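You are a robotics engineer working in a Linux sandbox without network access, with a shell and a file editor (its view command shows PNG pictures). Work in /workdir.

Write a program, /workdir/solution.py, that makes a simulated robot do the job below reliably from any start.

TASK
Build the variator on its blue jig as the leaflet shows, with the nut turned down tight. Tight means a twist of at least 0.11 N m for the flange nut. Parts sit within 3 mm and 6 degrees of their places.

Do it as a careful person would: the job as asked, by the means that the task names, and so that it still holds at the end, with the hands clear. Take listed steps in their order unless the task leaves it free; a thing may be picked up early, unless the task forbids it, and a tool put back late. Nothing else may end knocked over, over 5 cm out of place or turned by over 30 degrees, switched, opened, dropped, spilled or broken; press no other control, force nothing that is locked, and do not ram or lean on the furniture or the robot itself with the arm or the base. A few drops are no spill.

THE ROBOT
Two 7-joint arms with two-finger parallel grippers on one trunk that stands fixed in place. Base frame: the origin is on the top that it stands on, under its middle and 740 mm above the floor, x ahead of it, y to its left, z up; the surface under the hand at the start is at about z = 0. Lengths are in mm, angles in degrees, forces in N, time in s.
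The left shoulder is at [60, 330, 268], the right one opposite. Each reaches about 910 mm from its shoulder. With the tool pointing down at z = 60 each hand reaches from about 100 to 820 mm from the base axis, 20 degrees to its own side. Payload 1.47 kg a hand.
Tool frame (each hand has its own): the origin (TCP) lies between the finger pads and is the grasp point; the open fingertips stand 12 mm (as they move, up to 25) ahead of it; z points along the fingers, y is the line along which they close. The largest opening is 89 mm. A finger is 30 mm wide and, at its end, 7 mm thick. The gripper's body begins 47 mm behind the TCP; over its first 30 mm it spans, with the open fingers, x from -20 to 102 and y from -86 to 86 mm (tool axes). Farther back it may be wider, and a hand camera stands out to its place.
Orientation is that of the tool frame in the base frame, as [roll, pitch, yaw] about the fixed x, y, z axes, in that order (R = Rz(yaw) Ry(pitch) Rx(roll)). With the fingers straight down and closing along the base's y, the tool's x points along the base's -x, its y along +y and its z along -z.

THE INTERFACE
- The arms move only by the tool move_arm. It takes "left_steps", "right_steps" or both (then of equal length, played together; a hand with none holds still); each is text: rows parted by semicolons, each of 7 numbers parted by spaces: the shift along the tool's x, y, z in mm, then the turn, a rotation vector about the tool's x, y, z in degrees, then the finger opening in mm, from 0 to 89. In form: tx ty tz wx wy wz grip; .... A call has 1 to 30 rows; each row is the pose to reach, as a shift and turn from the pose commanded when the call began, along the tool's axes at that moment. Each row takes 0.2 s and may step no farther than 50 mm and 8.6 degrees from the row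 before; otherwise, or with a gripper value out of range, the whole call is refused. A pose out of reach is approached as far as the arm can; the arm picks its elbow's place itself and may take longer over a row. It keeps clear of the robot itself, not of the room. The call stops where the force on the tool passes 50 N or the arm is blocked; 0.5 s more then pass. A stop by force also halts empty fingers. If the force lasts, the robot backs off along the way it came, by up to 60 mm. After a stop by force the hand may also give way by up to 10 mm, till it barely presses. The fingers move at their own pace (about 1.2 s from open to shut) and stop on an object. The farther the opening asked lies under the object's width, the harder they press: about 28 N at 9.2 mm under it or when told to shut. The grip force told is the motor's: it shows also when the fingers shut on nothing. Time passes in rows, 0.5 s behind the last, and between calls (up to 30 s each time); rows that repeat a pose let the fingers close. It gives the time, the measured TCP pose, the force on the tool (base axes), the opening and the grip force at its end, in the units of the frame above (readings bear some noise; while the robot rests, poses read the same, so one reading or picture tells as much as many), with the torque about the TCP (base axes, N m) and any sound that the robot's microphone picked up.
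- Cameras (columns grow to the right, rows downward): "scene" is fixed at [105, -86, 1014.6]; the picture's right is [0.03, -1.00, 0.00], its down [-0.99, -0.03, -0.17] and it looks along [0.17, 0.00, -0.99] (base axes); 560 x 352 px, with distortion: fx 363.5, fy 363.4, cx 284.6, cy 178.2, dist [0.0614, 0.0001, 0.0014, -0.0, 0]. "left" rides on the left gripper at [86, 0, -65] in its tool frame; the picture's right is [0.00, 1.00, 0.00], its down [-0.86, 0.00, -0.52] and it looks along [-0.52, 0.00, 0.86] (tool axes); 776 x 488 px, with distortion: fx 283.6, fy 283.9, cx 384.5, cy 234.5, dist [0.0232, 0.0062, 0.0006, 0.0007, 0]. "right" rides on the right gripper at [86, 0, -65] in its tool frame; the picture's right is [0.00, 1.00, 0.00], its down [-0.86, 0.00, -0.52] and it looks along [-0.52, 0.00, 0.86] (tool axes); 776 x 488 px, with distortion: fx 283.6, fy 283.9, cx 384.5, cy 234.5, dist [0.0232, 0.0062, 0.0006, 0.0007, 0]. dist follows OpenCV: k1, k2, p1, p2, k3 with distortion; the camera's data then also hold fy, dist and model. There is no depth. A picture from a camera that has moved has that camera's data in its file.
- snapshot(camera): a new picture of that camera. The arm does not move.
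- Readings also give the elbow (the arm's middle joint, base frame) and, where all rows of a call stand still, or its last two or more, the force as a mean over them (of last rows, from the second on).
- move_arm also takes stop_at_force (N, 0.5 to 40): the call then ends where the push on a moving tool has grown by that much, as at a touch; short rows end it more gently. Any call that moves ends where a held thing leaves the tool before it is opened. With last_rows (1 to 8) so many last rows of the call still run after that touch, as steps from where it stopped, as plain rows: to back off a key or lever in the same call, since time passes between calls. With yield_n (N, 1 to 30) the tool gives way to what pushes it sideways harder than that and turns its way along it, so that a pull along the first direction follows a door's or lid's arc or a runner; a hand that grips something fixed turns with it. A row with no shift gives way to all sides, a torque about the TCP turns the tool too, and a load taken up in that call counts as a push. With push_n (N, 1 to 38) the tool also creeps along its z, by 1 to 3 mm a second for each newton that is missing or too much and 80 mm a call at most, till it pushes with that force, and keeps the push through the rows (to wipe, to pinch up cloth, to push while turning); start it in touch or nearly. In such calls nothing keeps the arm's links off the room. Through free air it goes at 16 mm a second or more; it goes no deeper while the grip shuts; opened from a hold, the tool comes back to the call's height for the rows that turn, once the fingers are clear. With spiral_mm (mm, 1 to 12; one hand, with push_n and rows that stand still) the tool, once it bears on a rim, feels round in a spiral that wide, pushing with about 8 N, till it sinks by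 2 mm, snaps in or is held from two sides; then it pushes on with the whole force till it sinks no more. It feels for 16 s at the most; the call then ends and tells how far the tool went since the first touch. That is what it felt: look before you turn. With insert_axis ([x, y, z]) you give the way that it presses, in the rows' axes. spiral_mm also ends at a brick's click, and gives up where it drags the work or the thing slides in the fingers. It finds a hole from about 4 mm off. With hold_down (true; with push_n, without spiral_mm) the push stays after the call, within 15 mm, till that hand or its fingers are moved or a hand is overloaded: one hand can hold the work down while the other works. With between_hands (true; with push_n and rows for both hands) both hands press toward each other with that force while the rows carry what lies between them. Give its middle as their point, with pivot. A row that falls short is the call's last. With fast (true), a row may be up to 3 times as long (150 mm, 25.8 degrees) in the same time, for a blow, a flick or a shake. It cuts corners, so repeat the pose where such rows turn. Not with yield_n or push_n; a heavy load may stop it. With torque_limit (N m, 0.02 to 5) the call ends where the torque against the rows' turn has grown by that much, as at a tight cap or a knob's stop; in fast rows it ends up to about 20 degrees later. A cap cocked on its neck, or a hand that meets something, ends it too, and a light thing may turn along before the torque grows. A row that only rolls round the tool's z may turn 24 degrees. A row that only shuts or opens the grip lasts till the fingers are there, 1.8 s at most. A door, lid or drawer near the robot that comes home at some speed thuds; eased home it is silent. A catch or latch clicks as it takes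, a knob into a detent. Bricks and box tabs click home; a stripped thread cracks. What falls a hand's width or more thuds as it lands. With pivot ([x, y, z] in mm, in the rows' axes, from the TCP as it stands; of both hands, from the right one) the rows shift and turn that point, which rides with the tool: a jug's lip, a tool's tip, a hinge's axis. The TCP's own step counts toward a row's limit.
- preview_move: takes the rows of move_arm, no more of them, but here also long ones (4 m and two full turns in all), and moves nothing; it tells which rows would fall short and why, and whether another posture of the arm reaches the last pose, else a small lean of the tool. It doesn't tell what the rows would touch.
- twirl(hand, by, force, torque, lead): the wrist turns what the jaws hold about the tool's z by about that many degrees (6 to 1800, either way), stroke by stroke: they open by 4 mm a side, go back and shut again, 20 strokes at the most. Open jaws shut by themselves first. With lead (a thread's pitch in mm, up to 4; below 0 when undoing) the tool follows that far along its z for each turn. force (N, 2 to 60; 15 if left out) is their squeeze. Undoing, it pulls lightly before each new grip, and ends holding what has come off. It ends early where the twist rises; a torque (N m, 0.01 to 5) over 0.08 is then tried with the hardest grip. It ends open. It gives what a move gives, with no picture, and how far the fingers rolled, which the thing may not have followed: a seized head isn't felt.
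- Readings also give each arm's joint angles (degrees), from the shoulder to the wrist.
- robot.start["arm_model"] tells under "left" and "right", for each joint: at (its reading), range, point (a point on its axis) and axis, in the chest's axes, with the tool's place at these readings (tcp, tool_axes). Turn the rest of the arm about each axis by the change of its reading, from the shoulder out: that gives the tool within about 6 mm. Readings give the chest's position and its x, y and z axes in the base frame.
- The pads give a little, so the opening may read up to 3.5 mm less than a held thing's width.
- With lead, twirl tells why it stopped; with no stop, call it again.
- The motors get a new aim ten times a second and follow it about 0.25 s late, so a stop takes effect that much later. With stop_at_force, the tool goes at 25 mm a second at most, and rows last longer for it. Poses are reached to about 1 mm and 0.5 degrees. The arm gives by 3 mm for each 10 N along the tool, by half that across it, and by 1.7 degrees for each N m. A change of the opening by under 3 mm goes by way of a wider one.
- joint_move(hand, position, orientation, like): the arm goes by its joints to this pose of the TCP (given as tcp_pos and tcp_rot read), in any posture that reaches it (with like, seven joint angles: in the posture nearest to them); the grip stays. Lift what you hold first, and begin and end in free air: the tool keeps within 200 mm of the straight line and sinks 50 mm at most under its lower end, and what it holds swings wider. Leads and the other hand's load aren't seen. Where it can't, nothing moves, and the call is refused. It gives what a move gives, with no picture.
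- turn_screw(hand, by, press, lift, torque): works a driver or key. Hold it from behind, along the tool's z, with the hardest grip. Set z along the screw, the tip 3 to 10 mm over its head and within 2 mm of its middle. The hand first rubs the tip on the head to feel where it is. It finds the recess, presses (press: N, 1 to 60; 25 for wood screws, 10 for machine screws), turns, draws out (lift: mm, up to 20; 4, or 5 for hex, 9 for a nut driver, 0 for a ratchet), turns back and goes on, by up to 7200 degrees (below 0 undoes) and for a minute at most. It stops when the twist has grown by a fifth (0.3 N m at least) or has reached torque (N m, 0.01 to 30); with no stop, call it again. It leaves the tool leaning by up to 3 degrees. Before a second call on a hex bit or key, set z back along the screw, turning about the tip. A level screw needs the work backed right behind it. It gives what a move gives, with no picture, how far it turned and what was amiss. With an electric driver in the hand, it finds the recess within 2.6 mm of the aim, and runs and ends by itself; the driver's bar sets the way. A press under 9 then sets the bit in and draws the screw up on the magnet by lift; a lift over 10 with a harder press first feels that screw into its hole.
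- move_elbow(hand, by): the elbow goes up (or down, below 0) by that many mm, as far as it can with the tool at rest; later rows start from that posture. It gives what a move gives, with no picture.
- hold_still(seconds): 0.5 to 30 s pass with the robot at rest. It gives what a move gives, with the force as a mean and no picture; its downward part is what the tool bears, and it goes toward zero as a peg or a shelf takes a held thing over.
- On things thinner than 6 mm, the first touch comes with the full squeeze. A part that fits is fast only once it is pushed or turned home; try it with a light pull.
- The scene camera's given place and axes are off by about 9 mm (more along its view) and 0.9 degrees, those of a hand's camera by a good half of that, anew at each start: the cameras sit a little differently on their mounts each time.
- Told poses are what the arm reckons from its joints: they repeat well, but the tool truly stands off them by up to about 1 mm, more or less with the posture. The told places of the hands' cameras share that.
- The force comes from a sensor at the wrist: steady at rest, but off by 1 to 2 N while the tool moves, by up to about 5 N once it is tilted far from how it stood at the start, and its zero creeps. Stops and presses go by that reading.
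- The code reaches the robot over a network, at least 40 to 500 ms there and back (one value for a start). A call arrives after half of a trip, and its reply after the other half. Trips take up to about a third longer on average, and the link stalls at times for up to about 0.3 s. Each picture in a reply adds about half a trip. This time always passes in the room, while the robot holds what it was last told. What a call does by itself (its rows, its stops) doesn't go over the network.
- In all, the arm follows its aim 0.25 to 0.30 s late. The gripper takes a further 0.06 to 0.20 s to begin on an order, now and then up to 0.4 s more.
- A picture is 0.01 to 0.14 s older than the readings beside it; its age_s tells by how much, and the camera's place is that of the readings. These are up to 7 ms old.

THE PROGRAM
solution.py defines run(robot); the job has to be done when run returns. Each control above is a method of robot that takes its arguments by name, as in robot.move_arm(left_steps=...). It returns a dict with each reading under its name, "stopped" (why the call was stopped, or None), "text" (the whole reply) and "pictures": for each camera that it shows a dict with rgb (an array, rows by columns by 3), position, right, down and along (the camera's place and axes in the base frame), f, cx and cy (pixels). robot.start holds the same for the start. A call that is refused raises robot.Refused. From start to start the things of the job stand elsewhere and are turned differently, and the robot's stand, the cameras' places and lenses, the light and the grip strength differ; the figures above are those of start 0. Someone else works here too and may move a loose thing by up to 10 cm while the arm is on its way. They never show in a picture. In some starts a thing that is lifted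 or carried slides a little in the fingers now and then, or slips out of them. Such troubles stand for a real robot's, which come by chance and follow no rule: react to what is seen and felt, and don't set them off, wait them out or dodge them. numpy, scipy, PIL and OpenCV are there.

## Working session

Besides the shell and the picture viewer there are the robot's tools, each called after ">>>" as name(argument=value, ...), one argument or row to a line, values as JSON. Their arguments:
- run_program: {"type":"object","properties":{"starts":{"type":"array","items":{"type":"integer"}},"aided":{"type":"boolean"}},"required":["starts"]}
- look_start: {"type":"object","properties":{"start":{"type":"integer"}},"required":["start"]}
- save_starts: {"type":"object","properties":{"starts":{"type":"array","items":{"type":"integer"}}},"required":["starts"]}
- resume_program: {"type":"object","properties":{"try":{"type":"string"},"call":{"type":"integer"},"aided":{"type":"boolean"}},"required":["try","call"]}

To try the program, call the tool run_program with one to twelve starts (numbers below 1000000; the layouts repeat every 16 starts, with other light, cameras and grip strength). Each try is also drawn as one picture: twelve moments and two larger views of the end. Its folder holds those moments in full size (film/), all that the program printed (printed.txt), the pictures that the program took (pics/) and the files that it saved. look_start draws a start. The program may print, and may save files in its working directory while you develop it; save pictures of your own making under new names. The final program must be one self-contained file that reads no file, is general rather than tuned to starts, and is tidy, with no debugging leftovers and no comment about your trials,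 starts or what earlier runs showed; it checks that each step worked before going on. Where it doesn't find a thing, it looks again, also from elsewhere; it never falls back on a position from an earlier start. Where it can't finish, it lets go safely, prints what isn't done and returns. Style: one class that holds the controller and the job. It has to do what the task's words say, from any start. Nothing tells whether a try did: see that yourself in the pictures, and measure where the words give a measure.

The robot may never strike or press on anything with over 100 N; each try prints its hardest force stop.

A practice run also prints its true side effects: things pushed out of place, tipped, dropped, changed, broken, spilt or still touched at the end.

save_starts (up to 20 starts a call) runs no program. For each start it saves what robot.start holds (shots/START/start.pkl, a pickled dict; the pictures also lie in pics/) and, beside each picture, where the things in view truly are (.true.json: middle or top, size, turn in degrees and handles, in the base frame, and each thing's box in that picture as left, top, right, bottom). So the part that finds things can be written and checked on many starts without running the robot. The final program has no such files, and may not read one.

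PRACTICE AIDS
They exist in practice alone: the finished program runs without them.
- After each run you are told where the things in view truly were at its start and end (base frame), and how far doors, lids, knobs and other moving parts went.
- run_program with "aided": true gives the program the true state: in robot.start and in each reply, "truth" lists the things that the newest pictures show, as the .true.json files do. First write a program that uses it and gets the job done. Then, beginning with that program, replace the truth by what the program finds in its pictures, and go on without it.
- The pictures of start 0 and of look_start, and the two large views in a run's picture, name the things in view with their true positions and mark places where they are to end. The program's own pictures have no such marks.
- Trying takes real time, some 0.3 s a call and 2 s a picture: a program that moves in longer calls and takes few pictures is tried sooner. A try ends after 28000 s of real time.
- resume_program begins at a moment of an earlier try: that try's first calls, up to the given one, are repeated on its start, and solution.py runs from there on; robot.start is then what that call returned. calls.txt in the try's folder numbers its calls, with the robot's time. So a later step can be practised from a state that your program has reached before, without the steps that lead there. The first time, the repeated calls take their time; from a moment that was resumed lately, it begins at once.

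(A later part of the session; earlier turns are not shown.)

```bash
cd /workdir/dev && cat p4_arm.py p5_map.py
```

```text
# ---------------------------------------------------------------- the arms

def make_arm(start, hand):
    model = start["arm_model"][hand]
    chest = np.array(start["chest position"], float), np.array(start["chest axes"], float).T
    return Record(at=np.array(model["at"]), limits=np.array(model["range"]).T,
                  points=place_points(chest, np.array(model["point"])), axes=unit(np.array(model["axis"]) @ chest[1].T),
                  tool=compose(chest, (np.array(model["tcp"]), np.array(model["tool_axes"]).T)))


def forward(arm, postures):
    """For each posture: the tool's place and axes, and the joints' points and axes."""
    steps = turn((arm.axes * (postures - arm.at)[..., None]).reshape(-1, 3)).reshape(-1, 7, 3, 3)
    shift, rotation = np.zeros((len(steps), 3)), np.tile(np.eye(3), (len(steps), 1, 1))
    points, axes = [], []
    for k in range(7):
        points.append(rotation @ arm.points[k] + shift)
        axes.append(rotation @ arm.axes[k])
        rotation = rotation @ steps[:, k]
        shift = points[-1] - rotation @ arm.points[k]
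    return rotation @ arm.tool[0] + shift, rotation @ arm.tool[1], np.stack(points, 1), np.stack(axes, 1)


def solve(arm, pose, seeds):
    """Postures near the seeds that reach the pose with the third joint kept, and which of them are valid."""
    postures, moving = np.array(seeds, float), [0, 1, 3, 4, 5, 6]
    for _ in range(30):
        tcp, rotation, points, axes = forward(arm, postures)
        error = np.c_[pose[0] - tcp, 5 * turn_vector(pose[1] @ rotation.transpose(0, 2, 1))]
        if length(error).max() < 0.1:
            break
        columns = np.dstack([np.radians(np.cross(axes, tcp[:, None] - points)), 5 * axes])[:, moving]
        normal = columns @ columns.transpose(0, 2, 1) + 0.01 * np.eye(6)
        step = np.linalg.solve(normal, columns @ error[..., None])[..., 0]
        postures[:, moving] += step * np.minimum(1, 25 / (abs(step).max(1, keepdims=True) + 1e-9))
    postures = wrap(postures - arm.limits.mean(0)) + arm.limits.mean(0)
    inside = ((postures > arm.limits[0] + 3) & (postures < arm.limits[1] - 3)).all(1)
    return postures, inside & (length(error) < 0.5)


def seed_postures(arm, pose):
    reach = bearing(pose[0] - 230 * pose[1][:, 2] - arm.points[0]) * np.sign(arm.axes[0, 2])
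    twist = wrap(bearing(pose[1][:, 1]) - 90 - 180) * np.sign(arm.axes[0, 2])
    return np.array([[reach - 0.8 * swing, 10, swing, 130, roll, 50, wrap(reach - twist)]
                     for swing in (0, 20, -20, 40, -40, 65, -65, 90) for roll in (0, 80, -80)])


def hand_spheres(opening):
    """Spheres (x, y, z, radius) in the tool's frame that fill the gripper and its camera."""
    tip, half = tip_depth(opening), opening / 2
    finger = [(x, half + 3.5, tip - back, 3.5) for x in (-12, -4, 4, 12) for back in (3.5, 11, 19, 27, 35)]
    finger += [(x, half + 8.5, tip - back, 4.5) for x in (-4, 4) for back in (13.5, 22)]
    finger += [(0, half + 10, tip - 36, 11), (0, half + 14, tip - 54, 19), (0, half / 2 + 42, -68, 22)]
    body = [(0, 0, -72, 25), (0, 28, -72, 25), (44, 0, -72, 24), (84, 7, -69, 23), (55, 0, -100, 32),
            (0, 14, -112, 42), (0, 0, -150, 47)]
    return np.array([(x, side * y, z, r) for x, y, z, r in finger + body for side in (1, -1) if y or side > 0])


def link_spheres(arm, postures):
    """Spheres round the links for each posture: five for the upper arm, then those from the elbow on."""
    _, _, points, axes = forward(arm, postures)
    shoulder, upper, elbow, wrist, flange = (points[:, k] for k in (1, 2, 3, 4, 6))
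    axes = axes * np.sign(arm.axes[0, 2])  # the arms are mirror images
    links = ((shoulder, upper, axes[:, 1], ((0, 0, 50), (0, 78, 56), (0.35, 68, 60), (0.7, 10, 56), (1, 0, 56))),
             (elbow, wrist, axes[:, 3], ((0, 0, 56), (0, -66, 58), (0.2, -70, 59), (0.42, -62, 57), (0.45, 0, 54))),
             (wrist, wrist - 150 * axes[:, 4], axes[:, 5], ((0, 5, 48), (0, -68, 48), (0.4, -66, 44), (0.8, -15, 50))),
             (flange, flange - 118 * axes[:, 6], axes[:, 5], ((0.35, 0, 48), (0.7, 0, 48), (1, 0, 46))))
    return np.stack([np.c_[start + along * (end - start) + aside * axis, np.full(len(start), radius)]
                     for start, end, axis, spheres in links for along, aside, radius in spheres], 1)


def placed_spheres(tool, opening):
    spheres = hand_spheres(opening)
    return np.c_[place_points(tool, spheres[:, :3]), spheres[:, 3]]


# ---------------------------------------------------------------- the table from above
# Maps have a pixel for each mm; rows run along x and columns along y.

MAP_CORNER, MAP_SIZE = np.array([-60, -720]), (760, 1200)
FEET = block((60, 330), 330, 50), block((60, -330), 330, 50), block((0, 0), 110, 50)  # of the arms and the camera post
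NUT_ON_SIDE = 104  # its tilt when it lies on its flange's rim and a flat
LEAST_MERIT = {"plain": 0.48, "blue": 0.33, "dark": 0.3}  # the edge score from which a fit counts as a part


def map_points(z, step=1):
    x, y = (MAP_CORNER[k] + np.arange(0, MAP_SIZE[k], step) + (step - 1) / 2 for k in (0, 1))
    return np.stack(np.broadcast_arrays(x[:, None], y, z), -1, dtype=np.float32)


def map_value(image, points):
    cells = np.clip(np.round(points[..., :2] - MAP_CORNER).astype(int), 0, np.array(MAP_SIZE) - 1)
    return image[cells[..., 0], cells[..., 1]]


def vantage(view, points):
    """How well a view shows these points: high from near and from straight above, 0 if hidden."""
    ray = view.camera[0] - points
    seen = in_sight(view, points)
    for foot in FEET:
        share = np.clip(((foot.centre - points) * ray)[..., :2].sum(-1) / (apart(ray, UP) ** 2 + 1), 0, 1)
        seen &= block_gap(points + ray * share[..., None], foot) > 0
    return seen * unit(ray)[..., 2] ** 6 * (300 / length(ray)) ** 2


def overhead(views, z):
    """The views merged into a map of colours at one height, and the weight behind each pixel."""
    points, total, weights = map_points(z, 5), 0, 1e-6
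    for view in views:
        pixels = cv2.resize(project(view, points).astype(np.float32), MAP_SIZE[::-1])
        weight = vantage(view, points).astype(np.float32)
        weight *= cv2.blur(cv2.erode(np.float32(weight > 0), np.ones((3, 3))), (3, 3))
        weight = cv2.resize(weight, MAP_SIZE[::-1])
        total, weights = total + shades_at(view, pixels) * weight[..., None], weights + weight
    return (total + 1e-6) / weights[..., None], weights


def colour_marks(shades):
    """Lightness, blueness and yellowness as against the wood."""
    red, green, blue = np.moveaxis(np.log(shades + 1e-3), -1, 0)
    return (red + green + blue) / 3, blue - red, green - 0.6 * red - 0.4 * blue


def surroundings(image, size):
    """The median of a map over a window of this size."""
    coarse = cv2.resize(image, None, fx=0.125, fy=0.125, interpolation=cv2.INTER_AREA)
    return cv2.resize(ndimage.median_filter(coarse, size // 8), image.shape[::-1])


def patches(mask, half, tolerance):
    """The poses of a mask's oblong patches of about these half sizes, the nearest first."""
    mask = cv2.morphologyEx(np.uint8(mask), cv2.MORPH_CLOSE, np.ones((5, 5), np.uint8))
    mask = cv2.morphologyEx(mask, cv2.MORPH_OPEN, cv2.getStructuringElement(cv2.MORPH_ELLIPSE, (35, 35)))
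    poses = []
    for outline in cv2.findContours(mask.T.copy(), cv2.RETR_EXTERNAL, cv2.CHAIN_APPROX_SIMPLE)[0]:
        centre, sides, angle = cv2.minAreaRect(outline)
        if (abs(np.sort(sides) / 2 - half) < tolerance).all():
            poses.append((at_height(centre + MAP_CORNER, 0), spin(wrap(angle + 90 * (sides[0] > sides[1]), 180))))
    return sorted(poses, key=lambda pose: length(pose[0]))


def blue_plates(views):
    return patches(colour_marks(cv2.GaussianBlur(overhead(views, 8)[0], (0, 0), 2))[1] > 0.35, (45, 60), 16)


def read_room(views, room, jig):
    """The wall at the table's right edge, the leaflet's foot, the batten and how far bare wood reaches."""
    shades, weights = overhead(views, 0)
    light, blue, yellow = colour_marks(cv2.GaussianBlur(shades, (0, 0), 1.5))
    x, y, _ = np.moveaxis(map_points(0), -1, 0)
    seen = weights > 0.001
    strip = seen & (x > 150) & (x < 450)
    wood = (strip & (blue < 0.15)).sum(0) > np.maximum(0.6 * strip.sum(0), 20)
    wall = y[0, ndimage.binary_opening(wood, np.ones(15)).argmax()]
    paper = seen & (blue > 0.2) & (light > -0.3) & (x > 400) & (y > wall + 20) & (y < 320)
    paper = ndimage.binary_opening(paper, np.ones((5, 150)))
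    leaflet = room.leaflet
    if paper.any():
        foot = y[paper & (x < x[paper].min() + 15)]
        leaflet = x[paper].min(), foot.min(), foot.max()
    dark = (yellow - surroundings(yellow, 200) < -0.025) | (light - surroundings(light, 200) < -0.3)
    battens = []
    for centre, axes in patches(dark & seen & (y > wall + 20), (30, 122), 25):
        poses = [(centre, spin(angle) @ axes) for angle in range(-6, 7)]
        merit, pose = search(best_views(views, centre, 3), "batten", poses, 16)
        if merit > 0.3:
            battens.append(Record(kind="batten", pose=pose))
    table = (y > wall + 8) & ((x < leaflet[0] - 3) | (y < leaflet[1] - 40) | (y > leaflet[2] + 40))
    table &= np.all([apart(map_points(0), foot.centre) > foot.radius + 18 for foot in FEET], 0)
    bare = ndimage.distance_transform_edt(table & seen & ~dark & (blue < 0.25) & (yellow < 0.08))
    return Record(wall=wall, jamb=jig[0] - 130, left=wall + 860, leaflet=leaflet, battens=battens, table=table, bare=bare)


def ring_pattern(radii):
    """The field of edge directions of rings round one middle."""
    rows, columns = np.mgrid[-50:51, -50:51]
    rings = sum(np.exp(-(np.hypot(rows, columns) - radius) ** 2) / radius for radius in radii)
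    doubled = 2 * np.arctan2(rows, columns)
    return np.dstack([rings * np.cos(doubled), rings * np.sin(doubled)])


def outline_patterns(kind):
    """The fields of edge directions of a part's outline from above, for each way in which it may rest."""
    for pose in resting_poses(kind, np.array([50, 50, 0]), tumbled=True):
        outline = cv2.convexHull(np.int32(np.round(place_points(pose, SHAPES[kind].edges[:, :3])[:, 1::-1])))
        filled = cv2.fillConvexPoly(np.zeros((101, 101, 3), np.float32), outline, (0.7, 0.7, 0.7))
        yield edge_field(cv2.GaussianBlur(filled, (0, 0), 1.2))


def likeness(views, kind, tumbled=False):
    """A map that is high where a part of this kind may be."""
    shape = SHAPES[kind]
    shades, weights = overhead(views, shape.mark[0] if not tumbled else shape.radius)
    light, blue, _ = colour_marks(shades)
    if shape.tone == "blue":
        blue = cv2.GaussianBlur(blue, (0, 0), 2)
        found = cv2.morphologyEx(blue, cv2.MORPH_TOPHAT, np.ones((35, 35), np.uint8)) * (blue > 0.4)
        found = cv2.GaussianBlur(found, (0, 0), 4) - 0.12
    elif shape.tone == "dark":
        found = cv2.GaussianBlur(surroundings(light, 80) - light, (0, 0), 4) - 0.25
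    else:
        field = edge_field(np.sqrt(shades * WOOD))
        found = np.full(MAP_SIZE, -1.0)
        for pattern in outline_patterns(kind) if tumbled else [ring_pattern(shape.mark[1:])]:
            pattern = pattern / length(pattern).sum()
            found = np.maximum(found, sum(cv2.filter2D(field[..., k], -1, pattern[..., k]) for k in (0, 1)) - 0.15)
    return found * (weights > 0.01)


def peaks(image, spacing, count):
    """The places of a map's highest peaks over 0."""
    top = cv2.dilate(image, np.ones((spacing, spacing), np.uint8))
    cells = np.argwhere((image == top) & (image > 0))
    return [at_height(cell + MAP_CORNER, 0) for cell in sorted(cells, key=lambda cell: -image[tuple(cell)])[:count]]


def resting_poses(kind, spot, floors=(0,), tumbled=False):
    """The ways in which a part may rest at a spot."""
    shape = SHAPES[kind]
    stances = [(np.eye(3), shape.height / 2, shape.period)]
    if kind == "roller" or (tumbled and kind == "bush"):
        stances.append((turn(AHEAD * 90), shape.radius, 180))
    if tumbled and kind == "guide":
        stances += [(turn(AHEAD * 90), 6, 360), (turn(LEFT * 90), 6, 180), (turn(LEFT * -90), 6, 180)]
    if tumbled and kind == "nut":
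        stances += [(turn(AHEAD * 180), 6.5, 60), (turn(AHEAD * NUT_ON_SIDE), 11, 360)]
    step = 15 if shape.radius < 20 else 4
    return [centred(kind, at_height(spot, floor + rest), spin(angle) @ axes)
            for floor in floors for axes, rest, period in stances for angle in range(0, max(period, 1), step)]


def best_views(views, point, count=2):
    """The views that show a point best, each from another side."""
    ranked = sorted(((vantage(view, point) * in_sight(view, point, 25), view) for view in views), key=lambda v: -v[0])
    chosen = []
    for worth, view in ranked:
        ray = unit(view.camera[0] - point)
        if worth > 0.1 * ranked[0][0] and all(ray @ unit(other.camera[0] - point) < 0.97 for other in chosen):
            chosen.append(view)
    return chosen[:count]


def floors_at(things, spot):
    """The heights on which a small part may rest at this spot."""
    floors = set()
    for radius in (2, 6):
        columns = at_height(spot, 0) + ring(radius, 0)[:, None, :3] + np.arange(0.5, 80)[:, None] * UP
        filled = [columns[is_inside(kind, place_points(invert(pose), columns))][:, 2] + 0.5
                  for kind, pose in neighbours(things, spot) if kind != "roller"]
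        floors.add(np.concatenate(filled + [[0]]).max())
    return floors


def is_shown(view, kind, pose, others):
    """Whether a fair share of a part at this pose would be seen past the other things."""
    return len(visible_edges(view, kind, pose, others)[0]) > max(12, 0.45 * len(visible_edges(view, kind, pose)[0]))


def has_tone(view, kind, pose, merit):
    """Whether a dark or blue part shows its colour inside its outline; edges alone also match the jig or the batten."""
    tone = SHAPES[kind].tone
    share = 0.7 if tone == "dark" else 0.85
    inner = share * place_points(pose, SHAPES[kind].edges[:, :3]) + (1 - share) * middle(kind, pose)
    shades = shades_at(view, project(view, inner)[None])[0]
    light, blue, _ = colour_marks(np.median(shades, 0))
    toned = {"dark": light < (-0.42 if -0.15 < blue < 0.5 else -1.1),
             "blue": np.percentile(colour_marks(shades)[1], 75) > 0.97 - max(0, merit - 0.55)}
    return tone == "plain" or (toned[tone] and in_sight(view, middle(kind, pose)))


def is_plausible(views, kind, pose, merit):
    """Whether a fit with this edge score is a part: its tone is right and not too much of it is said to be hidden."""
    least = LEAST_MERIT[SHAPES[kind].tone]
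    return (merit > least and score(views, kind, pose)[0] > 0.6 * least
            and any(has_tone(view, kind, pose, merit) for view in views))


def find_parts(views, room, kind, count, known, near=None, tumbled=False):
    """Up to so many parts of a kind, besides the known things; near is a place and a radius to keep to."""
    shape, points = SHAPES[kind], map_points(0)
    plain = shape.tone == "plain" and not tumbled
    found = likeness(views, kind, tumbled) * room.table
    found *= apart(points, near[0]) < near[1] if near else points[..., 1] < room.left

    def vacant(spot):
        return all(apart(spot, middle(thing.kind, thing.pose)) > 8 for thing in known + parts)

    parts, fits = [], []
    spots = (spot for spot in peaks(found, 9, 300) if vacant(spot) and max(floors_at(known, spot)) < (1 if plain else 17))
    for spot in itertools.islice(spots, count + 11):
        nearest, others, floors = best_views(views, at_height(spot, 10)), neighbours(known, spot), floors_at(known, spot)
        if not nearest:
            continue
        merit, pose = search(nearest, kind, resting_poses(kind, spot, floors, tumbled), 3 if plain else 6, others)
        if is_plausible(nearest, kind, pose, merit):
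            fits.append((merit + (0 if plain else 0.5 * map_value(found, spot)), merit, pose))
    for _, merit, pose in sorted(fits, key=first, reverse=True):
        if vacant(middle(kind, pose)):
            parts.append(Record(kind=kind, pose=pose, merit=merit))
    return parts[:count]


def neighbours(things, point):
    """The things that may hide something at this point."""
    return [(thing.kind, thing.pose) for thing in things if apart(thing.pose[0], point) < SHAPES[thing.kind].radius + 50]
```

```bash
cd /workdir/dev && cat p6_grips.py && sed -n 1,330p p7_builder.py
```

```text
# ---------------------------------------------------------------- grips and seats

STEPS = ("spacer", "bush", "pulley") + ("roller",) * 6 + ("ramp",) + ("guide",) * 3 + ("washer", "nut")
CARRY_HEIGHT = 95  # what the hand carries passes over the jig's shaft

# On an upright part: the width between the fingers, the height of the grip and that of the fingertips.
GRIPS = {"spacer": (34, 5, 1), "bush": (24, 32, 24), "pulley": (34, 20, 15.8), "roller": (18, 8, 2),
         "ramp": (36.8, 16, 10.5), "guide": (12, 15.5, 11.5), "washer": (28, 4, 0.9), "nut": (18.7, 9, 3.5)}

# A roller is held by its end faces at one corner of the fingers, which lean so that they pass between hub and rim.
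ROLLER_HOLD = centred("roller", np.array([-10.3, 0, tip_depth(14) + 3]), turn(AHEAD * 90))
ROLLER_LEAN = -25
NUT_TURN = 2200  # by about this much the nut turns on its way down the thread
RELEASE = {"roller": 5.3, "nut": 8}  # how high over its seat a part is when the hand has brought it there


def tilt_of(kind, axes):
    """By how much a part is tilted from how it stands in the variator."""
    tilt = np.degrees(np.arccos(np.clip(axes[2, 2], -1, 1)))
    return tilt if kind in ("pulley", "ramp", "nut") else abs(wrap(tilt - 90 * (kind == "roller"), 180))


def at_rest(kind, pose):
    """The pose into which a part that is let go nearly the right way up settles on the table."""
    if kind == "roller":
        return centred(kind, at_height(middle(kind, pose), 9), spin(bearing(pose[1][:, 2]) + 90) @ turn(AHEAD * 90))
    return at_height(middle(kind, pose), 0), spin(bearing(pose[1][:, 0]))


def fingertips(tool, width):
    return place_points(tool, np.array([[x, 0, tip_depth(width)] for x in (-15, 15)]))


def underside(kind, pose):
    return min(place_points(pose, SHAPES[kind].edges[:, :3])[:, 2].min(), pose[0][2])


def grips(kind, pose):
    """The ways to take a part. With a direct one it can go straight to its seat; a skew one turns it as it shuts."""
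    centre, axis, floor = middle(kind, pose), pose[1][:, 2], underside(kind, pose)
    if kind == "roller" and tilt_of(kind, pose[1]) < 20:
        for side, lean in itertools.product((90, -90), (-55, -40, -25, -10, 0, 15)):
            axes = downward(bearing(axis) + side, lean)
            tool = centre - axes @ middle(kind, ROLLER_HOLD), axes
            yield Record(kind=kind, tool=tool, hold=ROLLER_HOLD, width=14, direct=True, opening=23,
                         cost=abs(lean - ROLLER_LEAN) / 4)
    upright = abs(axis[2]) > 0.9
    width, band, low = GRIPS[kind]
    point, start, faces = at_height(centre, floor + band), bearing(pose[1][:, 0]), {"guide": 90, "nut": 60}.get(kind, 15)
    if not upright:
        point, low, start, faces = centre, 1.5, bearing(axis), 90 if kind == "roller" else 180
    if kind == "nut" and axis[2] < 0.9:
        point, width, faces = pose[0] + 1.2 * axis, 2 * SHAPES[kind].radius, 15 if upright else 180
    leans = (0, -15, -30, -45) + (() if kind in ("pulley", "ramp") else (10, 20, 30, -60, -70))
    for angle, lean, x in itertools.product(range(0, 360, 15), leans, (0, -9, 9, -12.5, 12.5)):
        skew, slope = wrap(angle, faces), np.radians(lean)
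        lowest = floor + (min(low, band - 13) if lean and upright and kind in ("bush", "guide") else low)
        depth = (point[2] - lowest - 15 * abs(np.sin(slope)) + x * np.sin(slope)) / np.cos(slope)
        if depth > (-1 if lean < -65 else 1.5) and abs(skew) < 31:
            axes = downward(start + angle, lean)
            across = 14 if kind == "roller" and not upright and abs(wrap(angle, 180)) > 45 else width
            tool = point - axes @ [x, 0, tip_depth(across) - min(depth, 8)], axes
            hold = compose(invert(tool), centred(kind, centre, spin(skew) @ pose[1]))
            direct = lean == x == skew == 0 and tilt_of(kind, pose[1]) < 20 and kind != "roller"
            direct &= kind != "guide" or hold[1][0, 0] > 0.9
            yield Record(kind=kind, tool=tool, hold=hold, width=across, direct=direct,
                         opening=across + (6 if kind == "pulley" else 9) + (not upright) * abs(skew) / 7,
                         cost=abs(lean) / 4 + abs(x) / 3 + abs(skew) / 2 + 2 * max(0, 4 - depth))


def seats(kind):
    """The part that a kind is lined up with, and its seats in that part's frame."""
    if kind == "roller":
        return "pulley", [centred(kind, spin(angle) @ [27, 0, 15], downward(angle + 180, ROLLER_LEAN) @ ROLLER_HOLD[1])
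                          for angle in range(30, 360, 60)]
    if kind == "guide":
        return "pulley", [(spin(angle) @ [37.4, 0, 18], spin(angle)) for angle in range(0, 360, 120)]
    base, z, angles = {"spacer": ("jig", 16, range(0, 360, 15)), "bush": ("jig", 22, range(0, 360, 15)),
                       "pulley": ("jig", 22, (60, 180, 300)), "ramp": ("pulley", 22, (0, 120, 240)),
                       "washer": ("ramp", 21, range(0, 360, 15)), "nut": ("ramp", 25.5, range(0, 360, 15))}[kind]
    return base, [(UP * z, spin(angle)) for angle in angles]


def aloof(tool):
    """The tool drawn back along its fingers' plane if it is close to an arm's column."""
    outward = min((at_height(tool[0] - foot.centre, 0) for foot in FEET[:2]), key=length)
    back = unit(at_height(tool[1][:, 0], 0))
    return tool[0] + back * np.sign(back @ outward) * max(0, 118 - length(outward)), tool[1]


def hovering(tool, ahead=0.0, grip=None):
    """The tool lifted to the carrying height, and moved ahead so that the camera looks down on what it left."""
    low = fingertips(tool, 17)[:, 2].min()
    if grip:
        low = min(low, underside(grip.kind, compose(tool, grip.hold)))
    return aloof((tool[0] + UP * (CARRY_HEIGHT - low) - unit(at_height(tool[1][:, 0], 0)) * ahead, tool[1]))


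def is_alike(a, b):
    return length(a[0] - b[0]) < 15 and length(turn_vector(a[1].T @ b[1])) < 20


# ---------------------------------------------------------------- the controller and the job

PARKING = {"left": (np.array([330.0, 400, 330]), downward(180)), "right": (np.array([400.0, -340, 380]), downward(180))}
LOOKOUTS = {"right": ((330, -390, 90), (430, -220, 180), (330, -150, 90), (170, -170, -10)),  # x, y, heading
            "left": ((330, 220, -90), (430, 100, 180), (330, 20, -90), (170, 120, 10))}
CAMERA = np.array([86.0, 0, -65])
SELF_MARGIN = 30  # the robot keeps its hands this far from its own columns


class Builder:
    def __init__(self, robot):
        self.robot, self.reading = robot, robot.start
        self.arms = {hand: make_arm(robot.start, hand) for hand in HANDS}
        self.aim = {hand: self.tool(hand) for hand in HANDS}
        self.opening = {hand: 89.0 for hand in HANDS}
        self.mounts = {}
        self.parked, self.trail = set(), {hand: [] for hand in HANDS}
        self.room = Record(wall=-490.0, jamb=120.0, left=220.0, leaflet=(485.0, -1000.0, 1000.0), battens=[])
        self.loose, self.fitted, self.held = [], [], None
        self.failed, self.phantoms, self.spots = [], [], []
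        self.leeway = 0  # by how much the margins are narrowed for a part that is otherwise out of reach
        self.rest = {hand: solve(arm, PARKING[hand], seed_postures(arm, PARKING[hand])[:1])[0][0]
                     for hand, arm in self.arms.items()}

    # ------------------------------------------------------------ readings

    def tool(self, hand):
        axes = Rotation.from_euler("xyz", self.reading[hand + "_tcp_rot"], degrees=True).as_matrix()
        return np.array(self.reading[hand + "_tcp_pos"], float), axes

    def joints(self, hand):
        return np.array(self.reading[hand + "_joint angles"], float)

    def width(self, hand):
        return self.reading[hand + "_grip_width"]

    def read(self, reply):
        """Takes in the reply to a move and gives why it stopped. An arm that has met the room keeps farther off."""
        self.reading, stopped = reply, reply["stopped"] or ""
        self.room.wall += 5 * ("something outside" in stopped)
        return stopped

    def look(self, hand):
        picture = self.robot.snapshot(camera=hand)["pictures"][hand]
        view = make_view(picture, hand, self.tool(hand), self.width(hand))
        view.camera = remounted(view, self.mounts.get(hand, np.zeros(6)))
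        return view

    def known(self, but=None):
        return [thing for thing in self.fitted + self.room.battens + self.loose if thing is not but]

    def last_fitted(self, kind):
        return [thing for thing in self.fitted if thing.kind == kind][-1]

    # ------------------------------------------------------------ clearance

    def room_gap(self, spheres):
        """How far spheres stay from the wall, the leaflet, the window's jamb and sill, and the camera post."""
        points = spheres[..., :3]
        x, y, z = np.moveaxis(points, -1, 0)
        front, right, left = self.room.leaflet
        leaflet = np.maximum.reduce([(front - x) * 0.866 + z * 0.5, right - y, y - left, z - 270])
        jamb, out = x - self.room.jamb, y - self.room.wall - 44
        gaps = [y - self.room.wall - np.clip(z - 60, 0, 6), leaflet - 3,
                rounded_gap(np.stack([abs(jamb) - 33, out, 205 - z], -1)),
                rounded_gap(np.stack([jamb, out, abs(z - 238) - 33], -1)),
                block_gap(points, block((0, 0), 115, 55)), block_gap(points, block((-30, 0), 1200, 25))]
        return (np.minimum.reduce(gaps) - spheres[..., 3]).min(-1) + self.leeway

    def things_gap(self, spheres, but=None):
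        bodies = [body for thing in self.known(but) for body in blocks_of(thing.kind, thing.pose)]
        return np.min([(block_gap(spheres[..., :3], body) - spheres[..., 3]).min(-1) for body in bodies], 0)

    def arm_gap(self, hand, postures, opening, floor, posture):
        """For each posture, how far the arm stays from the room, the table's things, a floor and the other arm."""
        arm, other = self.arms[hand], HANDS[hand == "right"]
        tcp, axes, _, _ = forward(arm, postures)
        own = hand_spheres(opening)
        if self.held and self.held.hand == hand:
            outline = place_points(self.held.hold, np.vstack([SHAPES[self.held.kind].edges[::8, :3], np.zeros(3)]))
            own = np.vstack([own, np.c_[outline, np.zeros(len(outline))]])
        own = np.dstack([own[:, :3] @ axes.transpose(0, 2, 1) + tcp[:, None], np.tile(own[:, 3], (len(tcp), 1))])
        links = link_spheres(arm, postures)
        spheres = np.hstack([links, own])
        low = (links[..., 2] - links[..., 3] - np.where(links[..., 1] > self.room.left, CARRY_HEIGHT, 5)).min(1)
        if (links[..., 2] - links[..., 3]).min() < CARRY_HEIGHT and self.fitted:
            low = np.minimum(low, self.things_gap(links) - 5)
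        tcp, axes, _, _ = forward(self.arms[other], posture[None])
        idle = np.vstack([link_spheres(self.arms[other], posture[None])[0], placed_spheres((tcp[0], axes[0]), 89)])
        large, idle = spheres[:, spheres[0, :, 3] > 10], idle[idle[:, 3] > 10]
        between = length(large[:, :, None, :3] - idle[:, :3]) - large[:, :, None, 3] - idle[:, 3]
        columns = [block_gap(spheres[:, 5:, :3], block(a.points[0], 320, 50)) - spheres[:, 5:, 3]
                   for a in self.arms.values()]
        return np.minimum.reduce([self.room_gap(spheres), between.min((1, 2)) - 22, np.min(columns, (0, 2)), low,
                                  (spheres[..., 2] - spheres[..., 3]).min(1) - floor])

    def postures(self, hand, poses, opening):
        """The postures for the first pose from which the others are in clear reach: (cost, posture), best first."""
        arm = self.arms[hand]
        starts, valid = solve(arm, poses[0], seed_postures(arm, poses[0]))
        starts = starts[valid][np.unique(np.round(starts[valid] / 5), axis=0, return_index=True)[1]]
        costs, postures = 0.15 * abs(starts[:, 2]), starts
        for pose in poses:
            if len(starts):
                reached, valid = solve(arm, pose, postures)
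                gaps = self.arm_gap(hand, reached, opening, -100, self.rest[HANDS[hand == "right"]])
                valid &= (gaps > 0) & (abs(reached - postures).max(1) < 60)
                slack = np.minimum(reached - arm.limits[0], arm.limits[1] - reached)
                costs = costs + (np.maximum(0, 25 - gaps) + 0.3 * np.maximum(0, 25 - slack).sum(1)) / len(poses)
                starts, postures, costs = starts[valid], reached[valid], costs[valid]
        costs = costs + 0.04 * abs(starts[:, 6]) + 0.03 * abs(starts[:, 4])
        return sorted(zip(costs, starts), key=first)

    def route(self, hand, goal):
        """Postures that lead clear of everything to the goal; none if there is no way."""
        now, arm = self.joints(hand), self.arms[hand]

        def gap(postures):
            return self.arm_gap(hand, postures, self.width(hand), CARRY_HEIGHT - 10, self.joints(HANDS[hand == "right"]))

        def is_free(a, b):
            return gap(np.linspace(a, b, 5 + int(abs(a - b).max() / 6))).min() >= least

        def pieces(a, b):
            """Short pieces keep a leaning tool on its way, and a load so slow that it is not thrown if it slips."""
            tcp, axes, _, _ = forward(arm, np.linspace(a, b, 5))
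            lean = np.degrees(np.arccos(np.clip(-axes[:, 2, 2], -1, 1))).max()
            carried = length(np.diff(tcp, axis=0)).sum() * (self.held is not None and self.held.hand == hand)
            return list(np.linspace(a, b, 2 + int(max(abs(a - b)[6] * lean / 1800, carried / 60)))[1:])

        def extended(ways, stop):
            return next(([way + [stop]] for way in ways[:1] + ways[1:][-3:] if is_free(way[-1], stop)), [])

        least = min(0, gap(np.array([now, goal])).min() - 2)
        if is_free(now, goal):
            return pieces(now, goal)
        random = np.random.default_rng(0)
        scatter = random.normal(size=(300, 7)) * random.random((300, 1)) * [30, 25, 40, 25, 15, 15, 10]
        stops = np.vstack([now + random.random((300, 7)) * (goal - now) + scatter, *self.trail[hand][-12:]])
        stops = np.clip(stops, arm.limits[0] + 3, arm.limits[1] - 3)
        outward, inward = [[now]], [[goal]]
        for stop in sorted(stops[gap(stops) >= least], key=lambda stop: length(stop - now) + length(stop - goal)):
            out, back = extended(outward, stop), extended(inward, stop)
            if out and back:
                return [piece for a, b in itertools.pairwise(out[0] + back[0][-2::-1]) for piece in pieces(a, b)]
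            outward, inward = outward + out, inward + back
        return []

    # ------------------------------------------------------------ motion

    def swing(self, hand, posture, pose=None):
        """Moves the joints to a posture, and the tool to its exact pose if one is given; tells whether they got there."""
        if self.has_lost():
            return False
        pose = pose or [values[0] for values in forward(self.arms[hand], posture[None])[:2]]
        try:
            self.read(self.robot.joint_move(
                hand=hand, position=pose[0].tolist(), like=posture.tolist(),
                orientation=Rotation.from_matrix(pose[1]).as_euler("xyz", degrees=True).tolist()))
        except self.robot.Refused:
            self.note("REFUSED", hand, posture, pose[0])  # DEV
            return False
        self.note("JM" if self.reading["stopped"] else "jm", hand, posture, self.joints(hand), self.reading["stopped"])  # DEV
        self.parked.discard(hand)
        self.trail[hand].append(self.joints(hand))
        arrived = length(self.tool(hand)[0] - pose[0]) < 3
        self.aim[hand] = tuple(pose) if arrived else self.tool(hand)
        return arrived

    def travel(self, hand, pose, onward=()):
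        """Goes through free air to a pose, in a posture that also reaches the onward poses."""
        now = self.joints(hand)
        options = self.postures(hand, [pose, *onward], self.opening[hand])
        for _, goal in sorted(options, key=lambda option: option[0] + 0.03 * abs(option[1] - now).sum())[:5]:
            stops = self.route(hand, goal)
            if stops and all(self.swing(hand, stop) for stop in stops[:-1]) and self.swing(hand, goal, pose):
                return True
            if self.has_lost():
                return False
            if "blocked" in (self.reading["stopped"] or ""):
                self.swing(hand, self.joints(hand) + 0.3 * (now - self.joints(hand)))
        self.note("no way", hand, pose[0], len(options))  # DEV
        return False

    def move(self, hand, pose=None, opening=None, step=30, **options):
        """Moves the tool in a straight line and tells whether it got there."""
        start, pose = self.aim[hand], pose or self.aim[hand]
        self.opening[hand] = float(np.clip(self.opening[hand] if opening is None else opening, 0, 89))
        shift, axes = compose(invert(start), pose)
        change = np.r_[shift, turn_vector(axes)]
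        count = int(np.clip(np.ceil(max(length(shift) / step, length(change[3:]) / 8)), 1, 30))
        rows = [" ".join(f"{value:.3f}" for value in [*change * (k + 1) / count, self.opening[hand]]) for k in range(count)]
        stopped = self.read(self.robot.move_arm(**{hand + "_steps": "; ".join(rows)}, **options))
        tool = self.tool(hand)
        if stopped and "stop_at_force" in options:
            way = pose[0] - start[0]
            share = np.clip((tool[0] - start[0]) @ way / (way @ way + 1e-9), 0, 1)
            pose = start[0] + share * way, start[1] @ turn(share * change[3:])
        self.aim[hand] = tool if "push_n" in options or length(tool[0] - pose[0]) > 3 else pose
        self.note("mv", hand, pose[0], tool[0] - pose[0], np.array(self.reading[hand + "_wrist_force"]), self.width(hand), stopped)  # DEV
        return not stopped and length(tool[0] - pose[0]) < 3

    def lift(self, hand):
        """Raises the hand to the carrying height, gently and straight up at first."""
        high = hovering(self.aim[hand], 0, self.held)
        if high[0][2] - self.aim[hand][0][2] > 30:
            self.move(hand, raised(aloof(self.aim[hand]), 20), step=8)
        self.move(hand, high, step=20)

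    def park(self, hand):
        if hand not in self.parked and self.travel(hand, PARKING[hand]):
            self.parked.add(hand)
            self.rest[hand] = self.joints(hand)
        return hand in self.parked

    # ------------------------------------------------------------ looking about

    def take_over(self, hand):
        """Parks the other hand and opens this one's fingers, so that its camera has a free view."""
        self.park(HANDS[hand == "right"])
        if self.opening[hand] < 70:
            self.move(hand, opening=70)

    def look_about(self, hand):
        self.take_over(hand)
        views = []
        for x, y, heading in LOOKOUTS[hand]:
            axes = downward(heading, -15)
            if self.travel(hand, (np.array([x, y, 300]) - axes @ CAMERA, axes)):
                views.append(self.look(hand))
        return views

    def calibrate(self, hand, views):
        """Finds the jig and, from three more pictures of it, how the hand's camera sits."""
        for plate in blue_plates(views):
            own = [view for view in views if view.hand == hand]
            reach = bearing(plate[0] - self.arms[hand].points[0])
            for angle in (60, 180, 300):
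                if self.travel(hand, (at_height(plate[0], 135), downward(reach + angle))):
                    views.append(self.look(hand))
                    own.append(views[-1])
            found = fit_mount(own, plate)
            if found:
                self.mounts[hand] = found[0]
                self.fitted = [Record(kind="jig", pose=found[1])]
                for view in own:
                    view.camera = remounted(view, found[0])
                return
        raise RuntimeError("the jig is not found")

    def survey(self):
        if not self.park("left"):
            self.park("right")
        views = []
        for hand in HANDS:
            views += self.look_about(hand)
            self.calibrate(hand, views)
        self.room = read_room(views, self.room, self.fitted[0].pose[0])
        for kind in ("pulley", "ramp", "washer", "spacer", "bush", "nut", "roller", "guide"):
            self.loose += find_parts(views, self.room, kind, STEPS.count(kind), self.known())
        covered = [kind for kind in sorted(set(STEPS) - {part.kind for part in self.loose}) if self.spot(kind, views)]
        if covered:
            self.loose = [part for part in self.loose if part.kind != "roller"]
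            self.loose += find_parts(views, self.room, "roller", STEPS.count("roller"), self.known())

    def look_down_at(self, spot):
        """Two pictures of a spot, from above and from the side."""
        views = []
        for hand in sorted(HANDS, key=lambda hand: hand in self.parked):
            reach = bearing(spot - self.arms[hand].points[0])
            self.take_over(hand)
            for angle, back, lean in ((180, 20, -15), (90, 90, -15), (270, 90, -15), (180, 120, 0), (0, 90, -15),
                                      (215, 210, 15), (145, 210, 15), (180, 240, 20), (45, 210, 15), (315, 210, 15)):
                axes = downward(reach + angle, lean)
                eye = at_height(spot, 240) - spin(reach + angle)[:, 0] * back
                if len(views) < 2 and self.travel(hand, (eye - axes @ CAMERA, axes)):
                    views.append(self.look(hand))
            if len(views) == 2:
                break
        return views

    def spot(self, kind, views, area=None):
        """Notes the likeliest part of a kind that the views show besides the known ones; tells whether there is one."""
        missed = [part for part in self.phantoms if part.kind == kind]
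        known = self.known() + [a for a, b in itertools.combinations(missed, 2) if apart(a.pose[0], b.pose[0]) < 15]
        parts = [part for tumbled in (False, True) if views
                 for part in find_parts(views, self.room, kind, 1, known, area, tumbled)]
        self.note("SEEK", kind, len(views), *[x for p in parts for x in (middle(kind, p.pose), p.pose[1][:, 2], p.merit)])  # DEV
        self.loose += sorted(parts, key=lambda part: part.merit)[-1:]
        return bool(parts)

    def seek(self, kind, near=None, views=(), maybe_seated=False):
        """Looks for a part that is not where it was: in the given views, round a spot, on its seat, all over the table."""
        if near is not None and (self.spot(kind, views, (near, 120)) or self.spot(kind, self.look_down_at(near), (near, 200))):
            return True
        if maybe_seated and kind == STEPS[len(self.fitted) - 1] and kind not in ("guide", "nut"):
            if any(self.is_seated(kind, view) for view in self.look_down_at(self.fitted[0].pose[0])):
                return True
        return self.spot(kind, [*views] + [view for hand in HANDS for view in self.look_about(hand)])

    # ------------------------------------------------------------ planning

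    def plan(self, parts, goals):
        """The best part, hand and grip with which one of the goals for that grip can be reached, or None."""
        options = []
        for part in parts:
            for grip in grips(part.kind, part.pose):
                grip.goals = goals(grip)
                if not grip.goals:
                    continue
                spheres = placed_spheres(grip.tool, grip.opening)
                column = min((side_gap(spheres[:, :3], foot) - spheres[:, 3]).min() for foot in FEET[:2])
                gap = min(self.things_gap(spheres, part), self.room_gap(spheres), column - SELF_MARGIN + self.leeway)
                for hand in HANDS:
                    if gap > 0.3 and not any(other == hand and is_alike(tool, grip.tool) for other, tool in self.failed):
                        far = max(0, apart(grip.tool[0], self.arms[hand].points[0]) - 450) / 25
                        cost = grip.cost + 3 * max(0, 8 - gap) + far + 4 * (hand in self.parked)
                        options.append((cost + grip.goals[0].cost, hand, grip, part))
        best, feasible = None, 0
        for cost, hand, grip, part in sorted(options, key=first):
            if best and (cost > best.cost or feasible > 12):
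                break
            taking = self.postures(hand, [hovering(grip.tool), grip.tool], grip.opening)
            putting = self.reachable(hand, grip, grip.goals) if taking else []
            if putting:
                feasible += 1
                cost += taking[0][0] + putting[0][0] - grip.goals[0].cost
                if not best or cost < best.cost:
                    best = Record(cost=cost, hand=hand, grip=grip, part=part)
        if best:  # DEV
```

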